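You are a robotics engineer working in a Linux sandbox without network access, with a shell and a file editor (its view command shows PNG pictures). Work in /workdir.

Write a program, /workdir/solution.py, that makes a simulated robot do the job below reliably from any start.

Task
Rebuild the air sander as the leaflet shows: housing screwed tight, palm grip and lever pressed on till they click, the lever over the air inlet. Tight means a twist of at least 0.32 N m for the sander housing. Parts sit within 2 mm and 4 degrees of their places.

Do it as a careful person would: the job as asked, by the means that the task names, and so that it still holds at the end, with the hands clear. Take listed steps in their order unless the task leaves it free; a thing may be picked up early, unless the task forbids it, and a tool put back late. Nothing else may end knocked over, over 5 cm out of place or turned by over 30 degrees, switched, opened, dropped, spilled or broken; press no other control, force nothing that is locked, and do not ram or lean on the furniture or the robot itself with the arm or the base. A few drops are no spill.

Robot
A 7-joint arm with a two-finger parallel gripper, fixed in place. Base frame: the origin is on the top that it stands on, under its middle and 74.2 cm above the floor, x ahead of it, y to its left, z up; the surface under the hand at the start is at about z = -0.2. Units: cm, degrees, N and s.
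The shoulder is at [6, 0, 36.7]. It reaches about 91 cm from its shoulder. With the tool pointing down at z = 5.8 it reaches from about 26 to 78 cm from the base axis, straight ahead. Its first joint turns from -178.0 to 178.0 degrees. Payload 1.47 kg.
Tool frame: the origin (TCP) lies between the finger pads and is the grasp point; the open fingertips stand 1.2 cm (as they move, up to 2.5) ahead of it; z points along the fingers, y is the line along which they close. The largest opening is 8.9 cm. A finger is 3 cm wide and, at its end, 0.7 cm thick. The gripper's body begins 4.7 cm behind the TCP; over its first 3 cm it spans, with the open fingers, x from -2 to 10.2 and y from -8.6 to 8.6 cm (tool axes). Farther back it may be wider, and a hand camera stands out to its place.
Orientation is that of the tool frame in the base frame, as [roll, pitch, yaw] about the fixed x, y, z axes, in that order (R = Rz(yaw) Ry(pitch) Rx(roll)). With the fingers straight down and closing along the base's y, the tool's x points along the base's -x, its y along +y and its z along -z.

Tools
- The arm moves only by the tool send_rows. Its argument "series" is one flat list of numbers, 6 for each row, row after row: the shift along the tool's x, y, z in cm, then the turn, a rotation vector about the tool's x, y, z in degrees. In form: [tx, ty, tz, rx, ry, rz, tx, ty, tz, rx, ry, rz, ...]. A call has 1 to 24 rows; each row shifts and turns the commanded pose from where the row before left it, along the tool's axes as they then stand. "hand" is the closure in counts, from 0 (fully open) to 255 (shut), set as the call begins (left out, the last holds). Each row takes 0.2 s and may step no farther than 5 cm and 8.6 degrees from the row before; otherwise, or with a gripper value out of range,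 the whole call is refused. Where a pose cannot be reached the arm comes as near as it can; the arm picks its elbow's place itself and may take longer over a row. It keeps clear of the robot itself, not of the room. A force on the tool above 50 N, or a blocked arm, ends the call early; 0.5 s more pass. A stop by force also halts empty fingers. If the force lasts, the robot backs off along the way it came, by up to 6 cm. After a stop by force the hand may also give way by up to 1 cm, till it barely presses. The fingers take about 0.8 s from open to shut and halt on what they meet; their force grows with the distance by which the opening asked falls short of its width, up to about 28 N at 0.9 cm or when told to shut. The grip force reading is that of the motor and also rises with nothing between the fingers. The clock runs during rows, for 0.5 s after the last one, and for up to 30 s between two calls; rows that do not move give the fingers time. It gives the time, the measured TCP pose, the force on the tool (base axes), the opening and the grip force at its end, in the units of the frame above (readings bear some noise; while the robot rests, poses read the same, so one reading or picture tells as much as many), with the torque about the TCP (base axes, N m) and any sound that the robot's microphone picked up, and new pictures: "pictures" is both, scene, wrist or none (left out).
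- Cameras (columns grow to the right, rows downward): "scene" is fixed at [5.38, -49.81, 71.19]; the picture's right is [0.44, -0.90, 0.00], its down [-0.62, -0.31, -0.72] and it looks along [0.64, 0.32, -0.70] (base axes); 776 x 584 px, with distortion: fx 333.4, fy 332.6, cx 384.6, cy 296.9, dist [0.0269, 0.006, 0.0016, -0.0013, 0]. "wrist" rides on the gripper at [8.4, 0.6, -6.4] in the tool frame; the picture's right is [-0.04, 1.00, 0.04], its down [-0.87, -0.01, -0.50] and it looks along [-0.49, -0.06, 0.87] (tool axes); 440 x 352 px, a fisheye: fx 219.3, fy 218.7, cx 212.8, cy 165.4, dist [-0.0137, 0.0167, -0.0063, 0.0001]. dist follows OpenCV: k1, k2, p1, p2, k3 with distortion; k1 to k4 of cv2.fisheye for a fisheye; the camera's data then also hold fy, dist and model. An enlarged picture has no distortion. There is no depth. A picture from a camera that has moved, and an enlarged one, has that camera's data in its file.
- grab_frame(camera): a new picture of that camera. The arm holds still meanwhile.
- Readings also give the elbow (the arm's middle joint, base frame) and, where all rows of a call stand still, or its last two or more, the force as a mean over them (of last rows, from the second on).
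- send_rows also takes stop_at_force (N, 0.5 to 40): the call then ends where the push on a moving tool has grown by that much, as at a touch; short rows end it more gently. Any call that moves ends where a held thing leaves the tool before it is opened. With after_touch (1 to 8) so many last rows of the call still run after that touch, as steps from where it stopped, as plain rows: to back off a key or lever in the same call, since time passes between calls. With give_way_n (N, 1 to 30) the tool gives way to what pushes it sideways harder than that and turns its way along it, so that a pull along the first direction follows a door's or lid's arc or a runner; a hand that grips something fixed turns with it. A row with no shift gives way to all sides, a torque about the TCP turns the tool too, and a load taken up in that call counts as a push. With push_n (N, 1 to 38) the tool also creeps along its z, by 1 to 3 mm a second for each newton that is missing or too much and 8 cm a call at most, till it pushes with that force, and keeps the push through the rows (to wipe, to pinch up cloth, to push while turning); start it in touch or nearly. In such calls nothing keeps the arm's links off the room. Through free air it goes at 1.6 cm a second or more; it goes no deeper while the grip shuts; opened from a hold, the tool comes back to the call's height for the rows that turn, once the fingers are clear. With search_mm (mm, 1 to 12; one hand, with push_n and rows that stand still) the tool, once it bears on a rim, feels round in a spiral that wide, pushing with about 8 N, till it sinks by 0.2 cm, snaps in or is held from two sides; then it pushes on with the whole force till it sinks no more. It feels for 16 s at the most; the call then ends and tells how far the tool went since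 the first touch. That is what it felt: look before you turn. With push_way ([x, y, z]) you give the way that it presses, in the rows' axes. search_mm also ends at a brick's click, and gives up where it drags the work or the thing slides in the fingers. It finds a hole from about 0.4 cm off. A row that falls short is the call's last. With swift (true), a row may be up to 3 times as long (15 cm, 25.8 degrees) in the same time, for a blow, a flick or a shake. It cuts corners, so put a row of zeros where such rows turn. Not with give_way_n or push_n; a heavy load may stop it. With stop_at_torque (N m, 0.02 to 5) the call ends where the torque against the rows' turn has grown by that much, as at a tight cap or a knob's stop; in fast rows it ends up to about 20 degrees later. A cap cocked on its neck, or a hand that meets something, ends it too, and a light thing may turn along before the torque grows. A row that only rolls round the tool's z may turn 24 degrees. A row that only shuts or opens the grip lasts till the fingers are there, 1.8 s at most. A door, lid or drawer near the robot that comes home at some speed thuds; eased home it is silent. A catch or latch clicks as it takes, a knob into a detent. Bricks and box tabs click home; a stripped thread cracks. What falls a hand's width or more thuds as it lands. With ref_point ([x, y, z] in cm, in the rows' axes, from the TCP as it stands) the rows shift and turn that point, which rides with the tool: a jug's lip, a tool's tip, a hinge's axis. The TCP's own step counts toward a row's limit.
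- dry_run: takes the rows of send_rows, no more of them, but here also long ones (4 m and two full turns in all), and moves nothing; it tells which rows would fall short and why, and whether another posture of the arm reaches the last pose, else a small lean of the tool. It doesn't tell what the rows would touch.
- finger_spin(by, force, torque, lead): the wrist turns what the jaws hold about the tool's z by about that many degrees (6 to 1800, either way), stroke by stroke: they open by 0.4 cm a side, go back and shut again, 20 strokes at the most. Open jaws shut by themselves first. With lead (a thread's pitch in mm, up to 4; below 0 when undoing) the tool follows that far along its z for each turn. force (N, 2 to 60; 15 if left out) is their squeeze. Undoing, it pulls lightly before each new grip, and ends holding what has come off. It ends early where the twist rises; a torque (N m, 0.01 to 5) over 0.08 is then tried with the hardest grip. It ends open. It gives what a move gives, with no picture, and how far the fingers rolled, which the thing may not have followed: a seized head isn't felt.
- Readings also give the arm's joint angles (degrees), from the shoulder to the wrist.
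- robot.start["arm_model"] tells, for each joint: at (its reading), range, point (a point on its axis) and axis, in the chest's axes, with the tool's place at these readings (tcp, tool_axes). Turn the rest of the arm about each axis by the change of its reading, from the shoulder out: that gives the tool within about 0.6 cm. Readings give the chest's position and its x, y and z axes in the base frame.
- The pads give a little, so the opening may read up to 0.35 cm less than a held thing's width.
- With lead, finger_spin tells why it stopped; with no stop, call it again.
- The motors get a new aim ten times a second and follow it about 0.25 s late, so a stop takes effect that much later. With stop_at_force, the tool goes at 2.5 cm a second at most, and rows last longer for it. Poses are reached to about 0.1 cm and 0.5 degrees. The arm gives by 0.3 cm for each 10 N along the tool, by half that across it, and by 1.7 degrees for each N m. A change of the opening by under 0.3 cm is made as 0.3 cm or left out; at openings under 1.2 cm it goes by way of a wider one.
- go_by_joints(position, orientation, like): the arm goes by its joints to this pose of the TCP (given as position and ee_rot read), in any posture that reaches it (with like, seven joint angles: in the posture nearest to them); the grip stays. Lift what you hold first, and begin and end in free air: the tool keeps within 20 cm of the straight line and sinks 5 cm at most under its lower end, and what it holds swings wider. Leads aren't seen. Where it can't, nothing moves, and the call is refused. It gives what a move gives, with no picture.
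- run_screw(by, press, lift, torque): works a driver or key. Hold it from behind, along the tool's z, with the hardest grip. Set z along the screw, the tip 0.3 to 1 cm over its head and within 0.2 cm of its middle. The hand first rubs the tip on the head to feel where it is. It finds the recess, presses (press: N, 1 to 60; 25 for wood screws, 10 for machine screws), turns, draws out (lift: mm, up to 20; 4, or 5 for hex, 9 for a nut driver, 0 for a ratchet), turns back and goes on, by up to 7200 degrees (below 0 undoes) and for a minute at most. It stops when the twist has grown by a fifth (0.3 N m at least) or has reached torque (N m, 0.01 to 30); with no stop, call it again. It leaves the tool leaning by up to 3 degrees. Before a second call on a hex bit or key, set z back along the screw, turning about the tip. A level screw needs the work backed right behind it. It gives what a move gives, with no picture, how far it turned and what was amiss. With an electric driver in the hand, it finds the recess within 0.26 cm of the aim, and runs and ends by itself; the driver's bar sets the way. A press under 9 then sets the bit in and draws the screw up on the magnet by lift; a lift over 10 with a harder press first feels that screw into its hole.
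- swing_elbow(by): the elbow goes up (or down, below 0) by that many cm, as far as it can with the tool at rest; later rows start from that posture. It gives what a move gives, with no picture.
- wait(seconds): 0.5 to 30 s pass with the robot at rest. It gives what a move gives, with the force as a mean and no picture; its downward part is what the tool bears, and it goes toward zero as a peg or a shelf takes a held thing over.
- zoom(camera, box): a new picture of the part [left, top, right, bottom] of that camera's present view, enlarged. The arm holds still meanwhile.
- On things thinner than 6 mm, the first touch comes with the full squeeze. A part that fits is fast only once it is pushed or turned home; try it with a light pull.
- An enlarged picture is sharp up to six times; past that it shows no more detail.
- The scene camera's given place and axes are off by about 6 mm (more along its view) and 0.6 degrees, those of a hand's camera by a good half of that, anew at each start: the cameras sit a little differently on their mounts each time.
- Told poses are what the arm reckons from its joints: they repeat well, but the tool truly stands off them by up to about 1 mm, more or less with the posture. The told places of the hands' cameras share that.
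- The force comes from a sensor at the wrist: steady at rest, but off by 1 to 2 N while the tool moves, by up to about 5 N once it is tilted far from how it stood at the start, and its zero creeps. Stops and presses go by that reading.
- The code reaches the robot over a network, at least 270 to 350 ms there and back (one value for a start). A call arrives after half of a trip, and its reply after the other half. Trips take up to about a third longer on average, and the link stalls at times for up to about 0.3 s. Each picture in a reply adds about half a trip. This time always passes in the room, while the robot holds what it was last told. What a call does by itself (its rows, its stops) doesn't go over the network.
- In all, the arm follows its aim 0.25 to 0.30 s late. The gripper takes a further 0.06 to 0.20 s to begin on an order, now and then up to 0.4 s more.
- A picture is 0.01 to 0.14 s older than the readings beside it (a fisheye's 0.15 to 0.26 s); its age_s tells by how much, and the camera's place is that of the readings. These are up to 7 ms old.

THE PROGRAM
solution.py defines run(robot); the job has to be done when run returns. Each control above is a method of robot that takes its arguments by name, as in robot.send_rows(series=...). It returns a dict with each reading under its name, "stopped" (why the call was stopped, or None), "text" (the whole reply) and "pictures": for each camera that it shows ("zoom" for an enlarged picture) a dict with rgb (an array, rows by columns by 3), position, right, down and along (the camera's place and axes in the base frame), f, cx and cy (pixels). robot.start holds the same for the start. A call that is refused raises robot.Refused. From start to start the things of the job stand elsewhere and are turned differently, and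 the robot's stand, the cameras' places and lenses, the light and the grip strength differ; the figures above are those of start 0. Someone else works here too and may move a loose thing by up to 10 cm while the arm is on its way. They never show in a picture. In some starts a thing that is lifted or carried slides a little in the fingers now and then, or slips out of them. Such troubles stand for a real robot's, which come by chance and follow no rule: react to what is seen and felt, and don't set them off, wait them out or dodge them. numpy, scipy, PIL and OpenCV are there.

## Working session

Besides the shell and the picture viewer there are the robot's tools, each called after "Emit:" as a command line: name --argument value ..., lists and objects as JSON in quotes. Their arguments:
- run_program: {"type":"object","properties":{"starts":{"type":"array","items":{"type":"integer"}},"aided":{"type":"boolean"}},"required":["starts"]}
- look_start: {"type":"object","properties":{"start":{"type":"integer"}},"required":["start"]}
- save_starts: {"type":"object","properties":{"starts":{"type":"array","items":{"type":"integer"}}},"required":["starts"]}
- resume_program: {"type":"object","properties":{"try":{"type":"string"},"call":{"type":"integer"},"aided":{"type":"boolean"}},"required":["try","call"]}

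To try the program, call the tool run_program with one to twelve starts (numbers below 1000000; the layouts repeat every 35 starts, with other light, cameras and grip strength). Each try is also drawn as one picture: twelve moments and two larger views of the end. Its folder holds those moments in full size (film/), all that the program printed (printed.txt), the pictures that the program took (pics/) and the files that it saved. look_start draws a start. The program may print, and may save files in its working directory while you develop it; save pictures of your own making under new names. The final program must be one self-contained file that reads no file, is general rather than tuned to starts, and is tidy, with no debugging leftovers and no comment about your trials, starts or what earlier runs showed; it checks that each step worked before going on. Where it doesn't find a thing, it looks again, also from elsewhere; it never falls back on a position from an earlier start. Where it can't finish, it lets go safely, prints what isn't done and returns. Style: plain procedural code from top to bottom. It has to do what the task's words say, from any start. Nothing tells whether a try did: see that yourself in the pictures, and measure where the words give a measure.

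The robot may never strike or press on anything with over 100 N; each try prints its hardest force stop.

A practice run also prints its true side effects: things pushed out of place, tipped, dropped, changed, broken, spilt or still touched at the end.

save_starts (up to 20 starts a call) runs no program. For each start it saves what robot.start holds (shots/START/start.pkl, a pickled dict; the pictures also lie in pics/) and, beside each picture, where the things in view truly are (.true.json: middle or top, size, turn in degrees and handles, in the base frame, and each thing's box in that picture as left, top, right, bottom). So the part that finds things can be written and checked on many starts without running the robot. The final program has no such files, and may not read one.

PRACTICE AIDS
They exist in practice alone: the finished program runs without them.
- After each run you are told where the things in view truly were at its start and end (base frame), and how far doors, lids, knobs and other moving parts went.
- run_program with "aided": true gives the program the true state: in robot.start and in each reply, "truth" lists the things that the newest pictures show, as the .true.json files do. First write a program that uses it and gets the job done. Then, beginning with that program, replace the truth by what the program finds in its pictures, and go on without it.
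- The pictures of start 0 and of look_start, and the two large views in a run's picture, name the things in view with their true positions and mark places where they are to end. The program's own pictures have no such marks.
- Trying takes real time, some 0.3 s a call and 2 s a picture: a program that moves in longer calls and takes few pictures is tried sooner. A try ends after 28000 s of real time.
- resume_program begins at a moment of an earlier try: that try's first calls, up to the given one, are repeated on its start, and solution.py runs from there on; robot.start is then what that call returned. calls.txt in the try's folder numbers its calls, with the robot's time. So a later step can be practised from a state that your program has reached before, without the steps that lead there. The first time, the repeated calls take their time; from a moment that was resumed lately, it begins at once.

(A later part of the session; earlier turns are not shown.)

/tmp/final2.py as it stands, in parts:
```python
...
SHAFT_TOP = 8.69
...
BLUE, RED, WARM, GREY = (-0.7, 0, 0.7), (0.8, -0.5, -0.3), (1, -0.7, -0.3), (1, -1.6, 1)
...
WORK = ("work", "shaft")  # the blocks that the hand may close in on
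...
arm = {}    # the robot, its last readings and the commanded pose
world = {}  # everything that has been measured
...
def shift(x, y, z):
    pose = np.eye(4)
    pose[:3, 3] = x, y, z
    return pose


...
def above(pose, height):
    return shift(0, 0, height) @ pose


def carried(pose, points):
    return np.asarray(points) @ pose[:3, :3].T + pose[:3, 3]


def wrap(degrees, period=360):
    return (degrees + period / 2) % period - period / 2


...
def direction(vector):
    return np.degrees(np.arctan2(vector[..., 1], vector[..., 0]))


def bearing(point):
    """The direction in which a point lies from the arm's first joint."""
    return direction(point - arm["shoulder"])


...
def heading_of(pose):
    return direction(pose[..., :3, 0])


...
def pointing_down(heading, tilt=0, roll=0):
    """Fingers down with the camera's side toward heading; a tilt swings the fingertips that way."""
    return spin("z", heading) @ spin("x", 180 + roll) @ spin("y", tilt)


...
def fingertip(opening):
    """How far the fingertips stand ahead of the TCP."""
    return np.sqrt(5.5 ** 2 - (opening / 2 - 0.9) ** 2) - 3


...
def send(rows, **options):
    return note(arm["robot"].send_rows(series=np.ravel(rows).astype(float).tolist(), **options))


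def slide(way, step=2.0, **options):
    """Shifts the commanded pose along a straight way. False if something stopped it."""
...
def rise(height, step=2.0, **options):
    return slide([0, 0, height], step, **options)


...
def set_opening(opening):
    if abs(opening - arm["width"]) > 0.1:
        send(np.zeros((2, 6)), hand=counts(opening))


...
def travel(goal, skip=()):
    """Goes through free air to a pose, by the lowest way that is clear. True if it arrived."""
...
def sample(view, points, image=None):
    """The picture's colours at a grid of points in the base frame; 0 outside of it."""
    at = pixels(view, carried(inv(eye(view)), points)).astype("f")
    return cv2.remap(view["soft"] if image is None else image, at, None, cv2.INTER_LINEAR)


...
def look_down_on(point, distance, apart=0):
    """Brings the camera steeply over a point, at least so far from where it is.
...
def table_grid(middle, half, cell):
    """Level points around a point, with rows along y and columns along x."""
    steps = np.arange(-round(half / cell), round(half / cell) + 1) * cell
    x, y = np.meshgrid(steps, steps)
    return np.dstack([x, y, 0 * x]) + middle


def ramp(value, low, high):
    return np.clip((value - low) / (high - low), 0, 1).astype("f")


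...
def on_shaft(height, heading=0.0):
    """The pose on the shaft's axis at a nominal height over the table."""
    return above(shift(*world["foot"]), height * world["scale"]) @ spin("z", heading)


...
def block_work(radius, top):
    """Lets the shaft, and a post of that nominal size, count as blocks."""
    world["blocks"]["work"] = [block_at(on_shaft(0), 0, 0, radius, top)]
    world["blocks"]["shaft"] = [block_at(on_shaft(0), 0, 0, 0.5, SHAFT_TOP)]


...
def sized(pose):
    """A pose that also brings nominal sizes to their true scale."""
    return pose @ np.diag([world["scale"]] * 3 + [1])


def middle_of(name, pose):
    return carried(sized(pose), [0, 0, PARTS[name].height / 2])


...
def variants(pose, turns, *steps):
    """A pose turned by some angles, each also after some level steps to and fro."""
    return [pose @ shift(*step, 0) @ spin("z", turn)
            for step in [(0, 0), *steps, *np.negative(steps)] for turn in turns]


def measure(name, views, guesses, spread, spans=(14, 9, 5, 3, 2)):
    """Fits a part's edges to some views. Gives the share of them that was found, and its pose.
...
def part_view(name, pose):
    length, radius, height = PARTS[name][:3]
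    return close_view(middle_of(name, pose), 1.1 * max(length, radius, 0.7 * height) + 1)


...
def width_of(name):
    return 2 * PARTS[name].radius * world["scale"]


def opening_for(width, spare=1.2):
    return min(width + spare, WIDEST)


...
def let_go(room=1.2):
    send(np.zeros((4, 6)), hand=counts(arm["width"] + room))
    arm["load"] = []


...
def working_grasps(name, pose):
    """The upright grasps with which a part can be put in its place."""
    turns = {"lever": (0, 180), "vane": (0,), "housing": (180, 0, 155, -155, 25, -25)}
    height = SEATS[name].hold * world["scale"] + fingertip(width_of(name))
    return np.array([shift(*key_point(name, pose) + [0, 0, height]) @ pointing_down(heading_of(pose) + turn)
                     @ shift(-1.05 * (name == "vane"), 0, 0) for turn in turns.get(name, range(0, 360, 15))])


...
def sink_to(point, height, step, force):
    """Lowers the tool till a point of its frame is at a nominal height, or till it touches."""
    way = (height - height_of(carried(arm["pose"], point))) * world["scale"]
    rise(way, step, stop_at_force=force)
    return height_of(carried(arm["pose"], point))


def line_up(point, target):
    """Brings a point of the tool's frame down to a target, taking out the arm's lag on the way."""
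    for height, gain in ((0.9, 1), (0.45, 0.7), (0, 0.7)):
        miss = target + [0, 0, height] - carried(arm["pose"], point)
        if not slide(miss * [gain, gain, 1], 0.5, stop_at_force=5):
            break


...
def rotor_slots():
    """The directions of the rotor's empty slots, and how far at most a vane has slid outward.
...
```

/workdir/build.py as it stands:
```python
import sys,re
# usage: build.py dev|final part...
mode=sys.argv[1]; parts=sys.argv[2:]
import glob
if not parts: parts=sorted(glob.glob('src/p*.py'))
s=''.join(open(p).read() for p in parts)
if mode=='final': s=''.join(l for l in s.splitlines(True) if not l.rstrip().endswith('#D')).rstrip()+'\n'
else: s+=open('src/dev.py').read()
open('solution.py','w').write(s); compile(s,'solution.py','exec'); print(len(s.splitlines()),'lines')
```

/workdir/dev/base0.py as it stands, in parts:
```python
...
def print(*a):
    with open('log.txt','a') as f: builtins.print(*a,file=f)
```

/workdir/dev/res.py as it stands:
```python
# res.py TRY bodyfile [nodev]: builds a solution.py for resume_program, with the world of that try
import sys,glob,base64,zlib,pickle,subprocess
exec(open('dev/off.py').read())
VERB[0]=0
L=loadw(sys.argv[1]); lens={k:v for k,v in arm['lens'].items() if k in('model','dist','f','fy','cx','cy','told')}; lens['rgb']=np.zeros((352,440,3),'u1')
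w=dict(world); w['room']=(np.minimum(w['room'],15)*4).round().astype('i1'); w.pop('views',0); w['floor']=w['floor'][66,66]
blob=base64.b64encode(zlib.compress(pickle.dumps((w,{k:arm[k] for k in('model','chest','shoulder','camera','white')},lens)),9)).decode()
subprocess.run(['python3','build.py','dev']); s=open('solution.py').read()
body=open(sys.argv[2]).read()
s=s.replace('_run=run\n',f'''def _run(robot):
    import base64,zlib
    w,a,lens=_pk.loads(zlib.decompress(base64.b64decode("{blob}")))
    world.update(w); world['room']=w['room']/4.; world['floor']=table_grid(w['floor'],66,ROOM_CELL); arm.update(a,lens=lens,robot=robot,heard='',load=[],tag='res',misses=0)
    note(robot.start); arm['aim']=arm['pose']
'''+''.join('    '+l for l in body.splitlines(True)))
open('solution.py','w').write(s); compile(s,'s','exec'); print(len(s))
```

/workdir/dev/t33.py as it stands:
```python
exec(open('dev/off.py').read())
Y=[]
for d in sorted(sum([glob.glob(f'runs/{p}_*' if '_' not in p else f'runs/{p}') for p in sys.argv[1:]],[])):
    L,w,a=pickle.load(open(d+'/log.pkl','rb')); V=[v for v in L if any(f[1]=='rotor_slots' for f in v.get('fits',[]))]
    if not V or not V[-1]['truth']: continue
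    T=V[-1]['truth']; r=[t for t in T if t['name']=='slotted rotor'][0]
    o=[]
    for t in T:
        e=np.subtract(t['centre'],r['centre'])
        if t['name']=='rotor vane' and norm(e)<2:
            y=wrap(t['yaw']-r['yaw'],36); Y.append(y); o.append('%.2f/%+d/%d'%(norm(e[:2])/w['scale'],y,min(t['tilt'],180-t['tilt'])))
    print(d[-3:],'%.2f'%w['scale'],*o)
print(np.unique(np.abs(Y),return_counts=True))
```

```bash
cd /workdir && cat > /tmp/b1.py <<'E'
def state():
    s=rotor_slots()[1]
    T=arm['truth']; r=[t for t in T if t['name']=='slotted rotor'][0]; c=[t for t in T if t['name']=='motor cylinder'][0]
    V=[(norm(np.subtract(t['centre'],r['centre'])[:2])/world['scale'],direction(np.subtract(t['centre'],r['centre'])),wrap(t['yaw']-r['yaw'],36)) for t in T if t['name']=='rotor vane']
    print('slid %.3f'%s,'plate',[t['yaw'] for t in T if t['name']=='lower end plate'],'rotor',r['yaw'],'cyl',c['yaw'],c['tilt'],' '.join('%.2f@%d/%+d'%v for v in V))
    return max(V)[1]
block_work(2.4, 7.14)
for k in range(4):
    d=state()
    name='cylinder'
    hover = above(working_grasps(name, on_shaft(5.28))[0], 2.8)
    hover[:3, :3] = pointing_down(bearing(world["foot"]) + 90)[:3, :3]
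    set_opening(opening_for(width_of(name)))
    travel(hover, WORK); slide((above(hover, -2.8) - arm["pose"])[:3, 3], 0.5, stop_at_force=8)
    send(np.zeros((3, 6)), hand=255); z=arm['pose'][2,3]; print(arm['force'],end=' ')
    rise(0.1); print(round(arm['pose'][2,3]-z,3),arm['force'],end=' ')
    send([[0, 0, 0, 0, 0, 7.5]] * 24, stop_at_torque=0.15); print(round(arm['pose'][2,3]-z,3),arm['force'])
    let_go(); rise(2.8)
    send([[0, 0, 0, 0, 0, -15]] * 12)
state()
E
python3 dev/res.py 051_start399 /tmp/b1.py
```

```text
1907 lines
3219448
```

Emit:
resume_program --try "050_start399" --call 444 --aided true

```text
start 399: the program ran to its end; ended at 901 s after 55 calls; force stops 0; side effects: none; picture: runs/053_start399/film.png
truly, at the start (base frame, cm): large bearing middle [52.1, 46.9, 0.2], turned 91.0 degrees; lower end plate middle [13.2, 42.5, 0.6], turned -179.0 degrees; slotted rotor middle [28.2, 56.9, 0.7], turned -141.0 degrees; motor cylinder middle [44.7, 54.6, 0.7], turned -79.0 degrees; rotor vane middle [13.9, 23.0, 1.1], turned -23.0 degrees; rotor vane middle [15.0, 25.5, 1.1], turned -23.0 degrees; rotor vane middle [16.1, 28.1, 1.1], turned -25.0 degrees; rotor vane middle [17.2, 30.7, 1.1], turned -30.0 degrees; rotor vane middle [18.3, 33.3, 1.1], turned 161.0 degrees; upper end plate middle [52.1, 67.6, 0.4], turned -164.0 degrees; small bearing middle [25.6, 15.8, 0.2], turned -45.0 degrees; sander housing middle [41.2, 23.9, 1.8], turned -142.0 degrees; palm grip middle [20.1, 11.1, 0.4], turned 56.0 degrees; throttle lever middle [50.0, 38.5, 0.3], turned 107.0 degrees; vane holder middle [16.1, 28.1, 0.3], turned 67.0 degrees; leaflet middle [9.0, 67.9, 13.7], turned 47.0 degrees
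truly, at the end (base frame, cm): lower end plate middle [33.3, 43.5, 4.7], turned 119.0 degrees; slotted rotor middle [33.3, 43.5, 6.0], turned -150.0 degrees; motor cylinder middle [33.3, 43.6, 6.1], turned -76.0 degrees; rotor vane middle [34.4, 43.4, 6.0], turned -7.0 degrees; rotor vane middle [33.7, 44.5, 6.0], turned 64.0 degrees; rotor vane middle [32.3, 43.0, 6.0], turned -151.0 degrees; rotor vane middle [33.5, 42.4, 6.0], turned -80.0 degrees; rotor vane middle [32.5, 44.3, 6.0], turned -44.0 degrees; upper end plate middle [52.1, 67.6, 0.4], turned -164.0 degrees; small bearing middle [25.6, 15.8, 0.2], turned -45.0 degrees; sander housing middle [41.2, 23.9, 1.8], turned -142.0 degrees; palm grip middle [20.1, 11.1, 0.4], turned 56.0 degrees; throttle lever middle [50.0, 38.5, 0.3], turned 107.0 degrees; vane holder middle [15.3, 34.5, 0.3], turned 45.0 degrees; leaflet middle [9.0, 67.9, 13.7], turned 47.0 degrees
slid 0.235 plate [155.0] rotor -117.0 cyl -76.0 0 1.12@26/-2 1.12@100/-1 1.12@-116/-2 1.34@-41/-4 1.10@174/-1
[ 0.2 -0.2  0. ] 0.07 [ 0.3 -0.1 -0.1] 0.07 [0.1 0.1 0.2]
slid 0.057 plate [148.0] rotor -124.0 cyl 104.0 0 1.07@21/+0 1.10@95/-1 1.08@-123/+0 1.14@-52/-1 1.14@164/+0
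[-0.2 -0.1  0.1] 0.14 [0.3 0.  0.1] 0.07 [ 0.  -0.1 -0.1]
slid 0.061 plate [142.0] rotor -129.0 cyl -75.0 0 1.14@15/-1 1.10@84/-3 1.14@-127/-1 1.16@-59/-2 1.07@158/-1
[ 0.4  0.1 -0.1] 0.05 [ 0.3 -0.1 -0.2] 0.07 [ 0.1 -0.2 -0.1]
slid 0.079 plate [135.0] rotor -134.0 cyl 104.0 0 1.12@10/-1 1.12@79/-2 1.13@-135/-2 1.21@-65/-3 1.12@153/-2
[0.2 0.2 0.3] 0.04 [ 0.1  0.1 -0.1] 0.09 [ 2.3 -1.2 -0.1]
slid 0.057 plate [119.0] rotor -150.0 cyl -76.0 0 1.10@-5/-1 1.07@68/-2 1.12@-153/-1 1.12@-79/-2 1.13@135/-2
```

```bash
cd /workdir; cat ed.py; python3 dev/t33.py 048 049 051 | tail -27
```

```text
def sub(f,a,b,n=1):
    p='/workdir/src/'+[x for x in __import__('os').listdir('/workdir/src') if x.startswith(f)][0]; s=open(p).read()
    assert s.count(a)>=1,('missing',f,a[:60]); assert n==0 or s.count(a)==n,('many',f,a[:60],s.count(a))
    open(p,'w').write(s.replace(a,b))
def fn(f,name,text):
    import re
    p='/workdir/src/'+[x for x in __import__('os').listdir('/workdir/src') if x.startswith(f)][0]; s=open(p).read()
    a=s.index(f'\ndef {name}(')+1; m=re.search(r'\n\n\n',s[a:]); b=a+m.end()
    open(p,'w').write(s[:a]+(text.strip('\n')+'\n\n\n' if text else '')+s[b:])
353 1.07 1.12/+2/0 1.07/+1/0 1.19/+2/0 1.07/+0/0 1.09/-4/0
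362 1.03 1.17/+0/0 1.17/+2/0 1.10/+0/0 1.17/+0/0 1.07/-1/0
363 1.00 1.05/+2/0 1.09/+1/0 1.20/+1/0 1.14/+1/0 1.14/-2/0
374 1.02 1.06/-1/0 1.25/-1/0 1.12/-1/0 1.18/+0/0 1.07/+0/0
375 1.01 1.19/+2/0 1.03/+2/0 1.19/+2/0 1.01/+3/0 1.11/+0/0
376 1.04 1.18/+1/0 1.10/+0/0 1.10/+0/0 1.07/+0/0 1.17/+0/0
377 1.02 1.08/+1/0 1.14/+1/0 1.11/+1/0 1.11/+1/0 1.14/+1/0
378 1.04 1.15/-2/0 1.03/-2/0 1.20/-1/0 1.07/-1/0 1.06/+1/0
379 1.06 1.15/+0/0 1.10/+0/0 1.19/+0/0 1.10/+0/0 1.04/+1/0
380 1.01 1.07/+3/0 0.99/+1/0 1.27/+1/0 1.04/+0/0 1.16/+0/0
381 1.01 1.11/+1/0 1.05/-1/0 1.19/+0/0 1.02/+0/0 1.11/+0/0
382 1.07 1.09/+2/0 1.17/+2/0 1.14/+2/0 1.06/+2/0 1.06/+1/0
383 1.06 1.04/-4/0 1.10/-1/0 1.07/-1/0 1.15/+0/0 1.10/+0/0
384 1.02 1.08/-2/0 1.14/-1/0 1.11/-1/0 1.14/+0/0 1.11/+0/0
385 1.02 1.10/+1/0 1.18/-2/0 1.22/-1/0 1.19/-3/0 1.11/-2/0
386 1.07 1.14/+4/0 1.09/+0/0 1.13/+0/0 1.22/+2/0 1.10/+0/0
387 1.05 1.02/-1/0 1.05/-2/0 1.08/-2/0 1.17/-2/0 1.16/-2/0
388 1.07 1.10/+1/0 1.13/+1/0 1.09/+1/0 1.10/+1/0 1.13/+2/0
389 1.05 1.17/-4/0 1.07/+0/0 1.06/+0/0 1.11/+0/0 1.16/+0/0
390 1.01 1.13/+2/0 1.13/+2/0 1.16/+2/0 1.13/+2/0 1.09/-1/0
391 1.05 1.21/+0/0 1.15/+0/0 1.15/+0/0 1.14/-1/0 1.06/+1/0
392 1.03 1.17/+3/0 1.05/+1/0 1.11/+1/0 1.23/+2/0 1.11/+1/0
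393 1.07 1.16/+1/0 1.22/+4/0 1.07/+0/0 1.09/+1/0 1.14/+0/0
394 1.02 1.06/+1/0 1.12/+1/0 1.18/+2/0 1.15/+1/0 1.12/+2/0
399 1.00 1.07/+2/0 1.10/-2/0 1.12/+1/0 1.06/+1/0 1.12/+2/0
(array([0., 1., 2., 3., 4.]), array([36, 47, 33,  4,  5]))
```

```bash
cd /workdir && cat > /tmp/b2.py <<'E'
def lie(view, slot):
    warmth = sample(view, carried(slot, table_grid([1.1, 0, 1.79], 0.7, 0.02)[20:-20])) @ WARM
    m = cv2.moments(ramp(warmth / warmth.max(), 0.5, 0.8))
    return 0.02*m['m10']/m['m00']-0.7, np.degrees(np.arctan2(2*m['mu11'],m['mu20']-m['mu02']))/2
def state():
    rotor=on_shaft(5.28); look_down_on(middle_of("rotor", rotor), 18); view = part_view("rotor", rotor)
    found, rotor = measure("rotor", [view], variants(rotor, range(0, 72, 6)),(0.05, 0.05, 0.003, 0.05, 0.05, 20), (7, 4, 3, 2))
    S=np.array([lie(view,s) for s in sized(np.array(variants(rotor, np.arange(0,360,72))))])
    T=arm['truth']; r=[t for t in T if t['name']=='slotted rotor'][0]
    print('plate',[t['yaw'] for t in T if t['name']=='lower end plate'],'rotor %.1f'%heading_of(rotor),(10*(rotor[:2,3]-world['foot'][:2])).round(1),'true',[int(wrap(t['yaw']-r['yaw'],36)) for t in T if t['name']=='rotor vane'],S[:,1].round(1),(10*S[:,0]).round(1))
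    return S[:,1]
def turn_rotor(*ds):
    edge = [-1.5, 0, fingertip(1.3)]
    start = on_shaft(SHAFT_TOP + 0.9)
    if travel(above(start, 1.3) @ pointing_down(bearing(world["foot"]), 12) @ inv(shift(*edge)), WORK):
        set_opening(1.3)
        line_up(edge, start[:3, 3])
        h=sink_to(edge, 6.7, 0.25, 2); print(' h %.2f'%h,arm['force'],end=' ')
        for d in ds:
            a=heading_of(arm['pose'])
            send([np.r_[0, 0, 0, d / 4 * arm["pose"][2, :3]]] * 4, ref_point=edge); print('ask %.1f got %.1f'%(d,heading_of(arm['pose'])-a),arm['force'],end=' ')
        print(); rise(3)
block_work(2.4, 7.14)
y=state(); turn_rotor((y.max()+y.min())/2)
y=state(); turn_rotor(6)
y=state(); turn_rotor(-14)
y=state(); turn_rotor(8)
y=state(); turn_rotor(14,-8)
y=state()
E
python3 dev/res.py 049_start383 /tmp/b2.py
```

```text
1907 lines
3304871
```

Emit:
resume_program --try "049_start383" --call 446 --aided true

```text
start 383: the simulator could not run this start; take another
```

```bash
cd /workdir && python3 dev/res.py 049_start393 /tmp/b2.py; grep -n -B3 -A3 "===== upper" runs/049_start393/log.txt | cut -c1-160
```

```text
1907 lines
3386243
674-#477 780.4 wait [34.94, 30.59, 15.22] F [0.5, 0.1, -0.7] Tz 0.000 w 8.880  
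675-#478 pic 79 zoom vanes
676-slots 0.871 13.437 [-0.353  0.098  0.001] [0.701 0.696 0.696 0.701 0.704] -0.091 0.100
677:===== upper end plate
678-travel [27.902 44.43  20.543] ends [ 7.027 10.92 ] gap 2.000 via 0
679-#479 782.5 go_b [27.85, 44.48, 20.56] F [0.6, 0.0, -0.5] Tz 0.020 w 8.880 [ 62   7   1 138  -1  17   1] 
680-#480 783.8 wait [27.92, 44.49, 20.55] F [0.4, 0.0, -0.6] Tz 0.010 w 8.880  
```

Emit:
resume_program --try "049_start393" --call 478 --aided true

```text
start 393: the program ran to its end; ended at 878 s after 64 calls; force stops 0; side effects: none; picture: runs/055_start393/film.png
truly, at the start (base frame, cm): large bearing middle [58.5, 31.4, 0.4], turned 87.0 degrees; lower end plate middle [46.6, 19.7, 0.7], turned 155.0 degrees; slotted rotor middle [43.2, 44.8, 0.9], turned -25.0 degrees; motor cylinder middle [36.5, 22.1, 0.9], turned 11.0 degrees; rotor vane middle [15.6, 18.2, 1.3], turned 119.0 degrees; rotor vane middle [18.4, 19.5, 1.3], turned -71.0 degrees; rotor vane middle [21.1, 20.7, 1.3], turned -72.0 degrees; rotor vane middle [23.8, 22.0, 1.3], turned -62.0 degrees; rotor vane middle [26.5, 23.2, 1.3], turned -65.0 degrees; upper end plate middle [31.3, 50.0, 0.5], turned -45.0 degrees; small bearing middle [19.9, 35.1, 0.4], turned -159.0 degrees; sander housing middle [48.2, 29.6, 2.1], turned -72.0 degrees; palm grip middle [66.9, 52.9, 0.5], turned -39.0 degrees; throttle lever middle [46.9, 52.5, 0.4], turned 55.0 degrees; vane holder middle [21.1, 20.7, 0.4], turned 25.0 degrees; leaflet middle [9.7, 53.6, 13.4], turned 47.0 degrees
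truly, at the end (base frame, cm): lower end plate middle [39.7, 34.9, 5.1], turned 172.0 degrees; slotted rotor middle [39.7, 34.9, 6.5], turned 14.0 degrees; motor cylinder middle [39.6, 34.9, 6.6], turned -162.0 degrees; rotor vane middle [40.8, 35.2, 6.5], turned -166.0 degrees; rotor vane middle [39.7, 36.1, 6.5], turned 89.0 degrees; rotor vane middle [38.9, 34.0, 6.5], turned -131.0 degrees; rotor vane middle [38.5, 35.3, 6.5], turned 158.0 degrees; rotor vane middle [40.3, 33.9, 6.5], turned -59.0 degrees; upper end plate middle [31.3, 50.0, 0.5], turned -45.0 degrees; small bearing middle [19.9, 35.1, 0.4], turned -159.0 degrees; sander housing middle [48.2, 29.6, 2.1], turned -72.0 degrees; palm grip middle [66.9, 52.9, 0.5], turned -39.0 degrees; throttle lever middle [46.9, 52.5, 0.4], turned 55.0 degrees; vane holder middle [27.7, 22.9, 0.5], turned -20.0 degrees; leaflet middle [9.7, 53.6, 13.4], turned 47.0 degrees
plate [172.0] rotor 13.4 [-0.3  0.1] true [1, 4, 0, 1, 0] [ 0.2  2.8  0.4 -0.3  0.1] [0.  0.9 0.5 0.3 0.2]
 h 7.08 [ 0.3  0.2 -0.3] ask 1.3 got 1.3 [ 0.   0.1 -0.3] 
plate [172.0] rotor 13.4 [-0.2  0.2] true [1, 4, 0, 1, 0] [0.3 3.1 0.1 0.  0. ] [-0.1  0.8  0.6  0.4  0.2]
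 h 7.08 [ 0.3  0.4 -0.5] ask 6.0 got 6.0 [ 0.   0.4 -0.8] 
plate [172.0] rotor 13.7 [-0.3  0.1] true [0, 3, -1, 0, -1] [ 0.1  2.4 -0.2 -0.   0. ] [-0.   0.8  0.6  0.5  0.3]
 h 7.07 [ 0.   0.4 -0.7] ask -14.0 got -14.1 [ 0.2  0.2 -0.6] 
plate [172.0] rotor 13.7 [ 0. -0.] true [0, 3, -1, 0, -1] [ 0.1  2.4 -0.1  0.1  0. ] [-0.1  0.8  0.7  0.6  0.2]
 h 7.08 [ 0.1  0.  -0.2] ask 8.0 got 8.3 [ 0.5  0.  -0.8] 
plate [172.0] rotor 13.9 [-0.3  0. ] true [0, 3, -1, 0, -1] [-0.1  2.4 -0.5 -0.6 -0.1] [-0.   0.7  0.7  0.6  0.3]
 h 7.10 [-0.1  0.1 -0.1] ask 14.0 got 13.9 [ 0.6  0.1 -0.5] ask -8.0 got -7.8 [ 0.6  0.3 -0.5] 
plate [172.0] rotor 14.3 [0.1 0. ] true [0, 3, -1, 0, -1] [-0.5  1.9 -0.7 -1.2 -0.6] [-0.1  0.7  0.7  0.7  0.2]
```

```bash
cd /workdir && sed -i 's/h=sink_to(edge, 6.7, 0.25, 2);/h=sink_to(edge, 6.7, 0.25, 2); send(np.zeros((3,6)),push_n=3);/; s/\* 4, ref_point=edge)/* 4, ref_point=edge, push_n=3)/' /tmp/b2.py && python3 dev/res.py 049_start393 /tmp/b2.py
```

```text
1907 lines
3386285
```

Emit:
resume_program --try "049_start393" --call 478 --aided true

```text
start 393: the program ran to its end; ended at 885 s after 69 calls; force stops 0; side effects: none; picture: runs/056_start393/film.png
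truly, at the start (base frame, cm): large bearing middle [58.5, 31.4, 0.4], turned 87.0 degrees; lower end plate middle [46.6, 19.7, 0.7], turned 155.0 degrees; slotted rotor middle [43.2, 44.8, 0.9], turned -25.0 degrees; motor cylinder middle [36.5, 22.1, 0.9], turned 11.0 degrees; rotor vane middle [15.6, 18.2, 1.3], turned 119.0 degrees; rotor vane middle [18.4, 19.5, 1.3], turned -71.0 degrees; rotor vane middle [21.1, 20.7, 1.3], turned -72.0 degrees; rotor vane middle [23.8, 22.0, 1.3], turned -62.0 degrees; rotor vane middle [26.5, 23.2, 1.3], turned -65.0 degrees; upper end plate middle [31.3, 50.0, 0.5], turned -45.0 degrees; small bearing middle [19.9, 35.1, 0.4], turned -159.0 degrees; sander housing middle [48.2, 29.6, 2.1], turned -72.0 degrees; palm grip middle [66.9, 52.9, 0.5], turned -39.0 degrees; throttle lever middle [46.9, 52.5, 0.4], turned 55.0 degrees; vane holder middle [21.1, 20.7, 0.4], turned 25.0 degrees; leaflet middle [9.7, 53.6, 13.4], turned 47.0 degrees
truly, at the end (base frame, cm): lower end plate middle [39.6, 34.9, 5.1], turned 172.0 degrees; slotted rotor middle [39.7, 34.9, 6.5], turned 14.0 degrees; motor cylinder middle [39.6, 34.9, 6.6], turned -162.0 degrees; rotor vane middle [40.8, 35.2, 6.5], turned -166.0 degrees; rotor vane middle [39.8, 36.1, 6.5], turned 89.0 degrees; rotor vane middle [38.9, 34.0, 6.5], turned -130.0 degrees; rotor vane middle [38.5, 35.3, 6.5], turned 158.0 degrees; rotor vane middle [40.3, 33.9, 6.5], turned -58.0 degrees; upper end plate middle [31.3, 50.0, 0.5], turned -45.0 degrees; small bearing middle [19.9, 35.1, 0.4], turned -159.0 degrees; sander housing middle [48.2, 29.6, 2.1], turned -72.0 degrees; palm grip middle [66.9, 52.9, 0.5], turned -39.0 degrees; throttle lever middle [46.9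, 52.5, 0.4], turned 55.0 degrees; vane holder middle [27.7, 22.9, 0.5], turned -20.0 degrees; leaflet middle [9.7, 53.6, 13.4], turned 47.0 degrees
plate [172.0] rotor 13.5 [-0.3  0. ] true [1, 4, 0, 1, 0] [ 0.4  2.6  0.2 -0.  -0. ] [0.  0.9 0.5 0.3 0.2]
 h 7.09 [-1.  -0.8  3.8] ask 1.3 got 1.1 [-0.3 -0.4  2. ] 
plate [172.0] rotor 13.5 [-0.3  0.4] true [1, 4, 0, 1, 0] [ 0.3  2.8 -0.1 -0.2  0.1] [-0.   0.8  0.6  0.5  0.3]
 h 7.09 [-1.1 -1.3  4.1] ask 6.0 got 5.6 [0.2 0.2 2.9] 
plate [172.0] rotor 13.7 [-0.1  0.2] true [0, 3, -1, 0, -1] [ 0.2  2.4  0.1 -0.1 -0.1] [-0.   0.8  0.6  0.5  0.2]
 h 7.07 [-1.  -1.3  4.1] ask -14.0 got -13.7 [0.1 0.7 3.1] 
plate [172.0] rotor 13.4 [-0.1 -0.1] true [1, 4, 0, 1, 0] [ 0.6  3.   0.1  0.3 -0. ] [-0.   0.9  0.7  0.5  0.2]
 h 7.09 [-0.9 -1.   4.2] ask 8.0 got 8.3 [-0.1 -0.3  2.1] 
plate [172.0] rotor 13.5 [-0.1  0.3] true [1, 4, 0, 1, 0] [ 0.5  2.6  0.1 -0.2 -0.2] [-0.   0.8  0.7  0.5  0.2]
 h 7.08 [-2.2 -2.2  4.8] ask 14.0 got 13.9 [0.3 0.3 3.2] ask -8.0 got -7.8 [-0.2 -1.1  4.2] 
plate [172.0] rotor 14.3 [0.1 0.1] true [0, 3, 0, 0, 0] [-0.   2.1 -0.6 -1.  -0.8] [-0.1  0.7  0.7  0.6  0.3]
```

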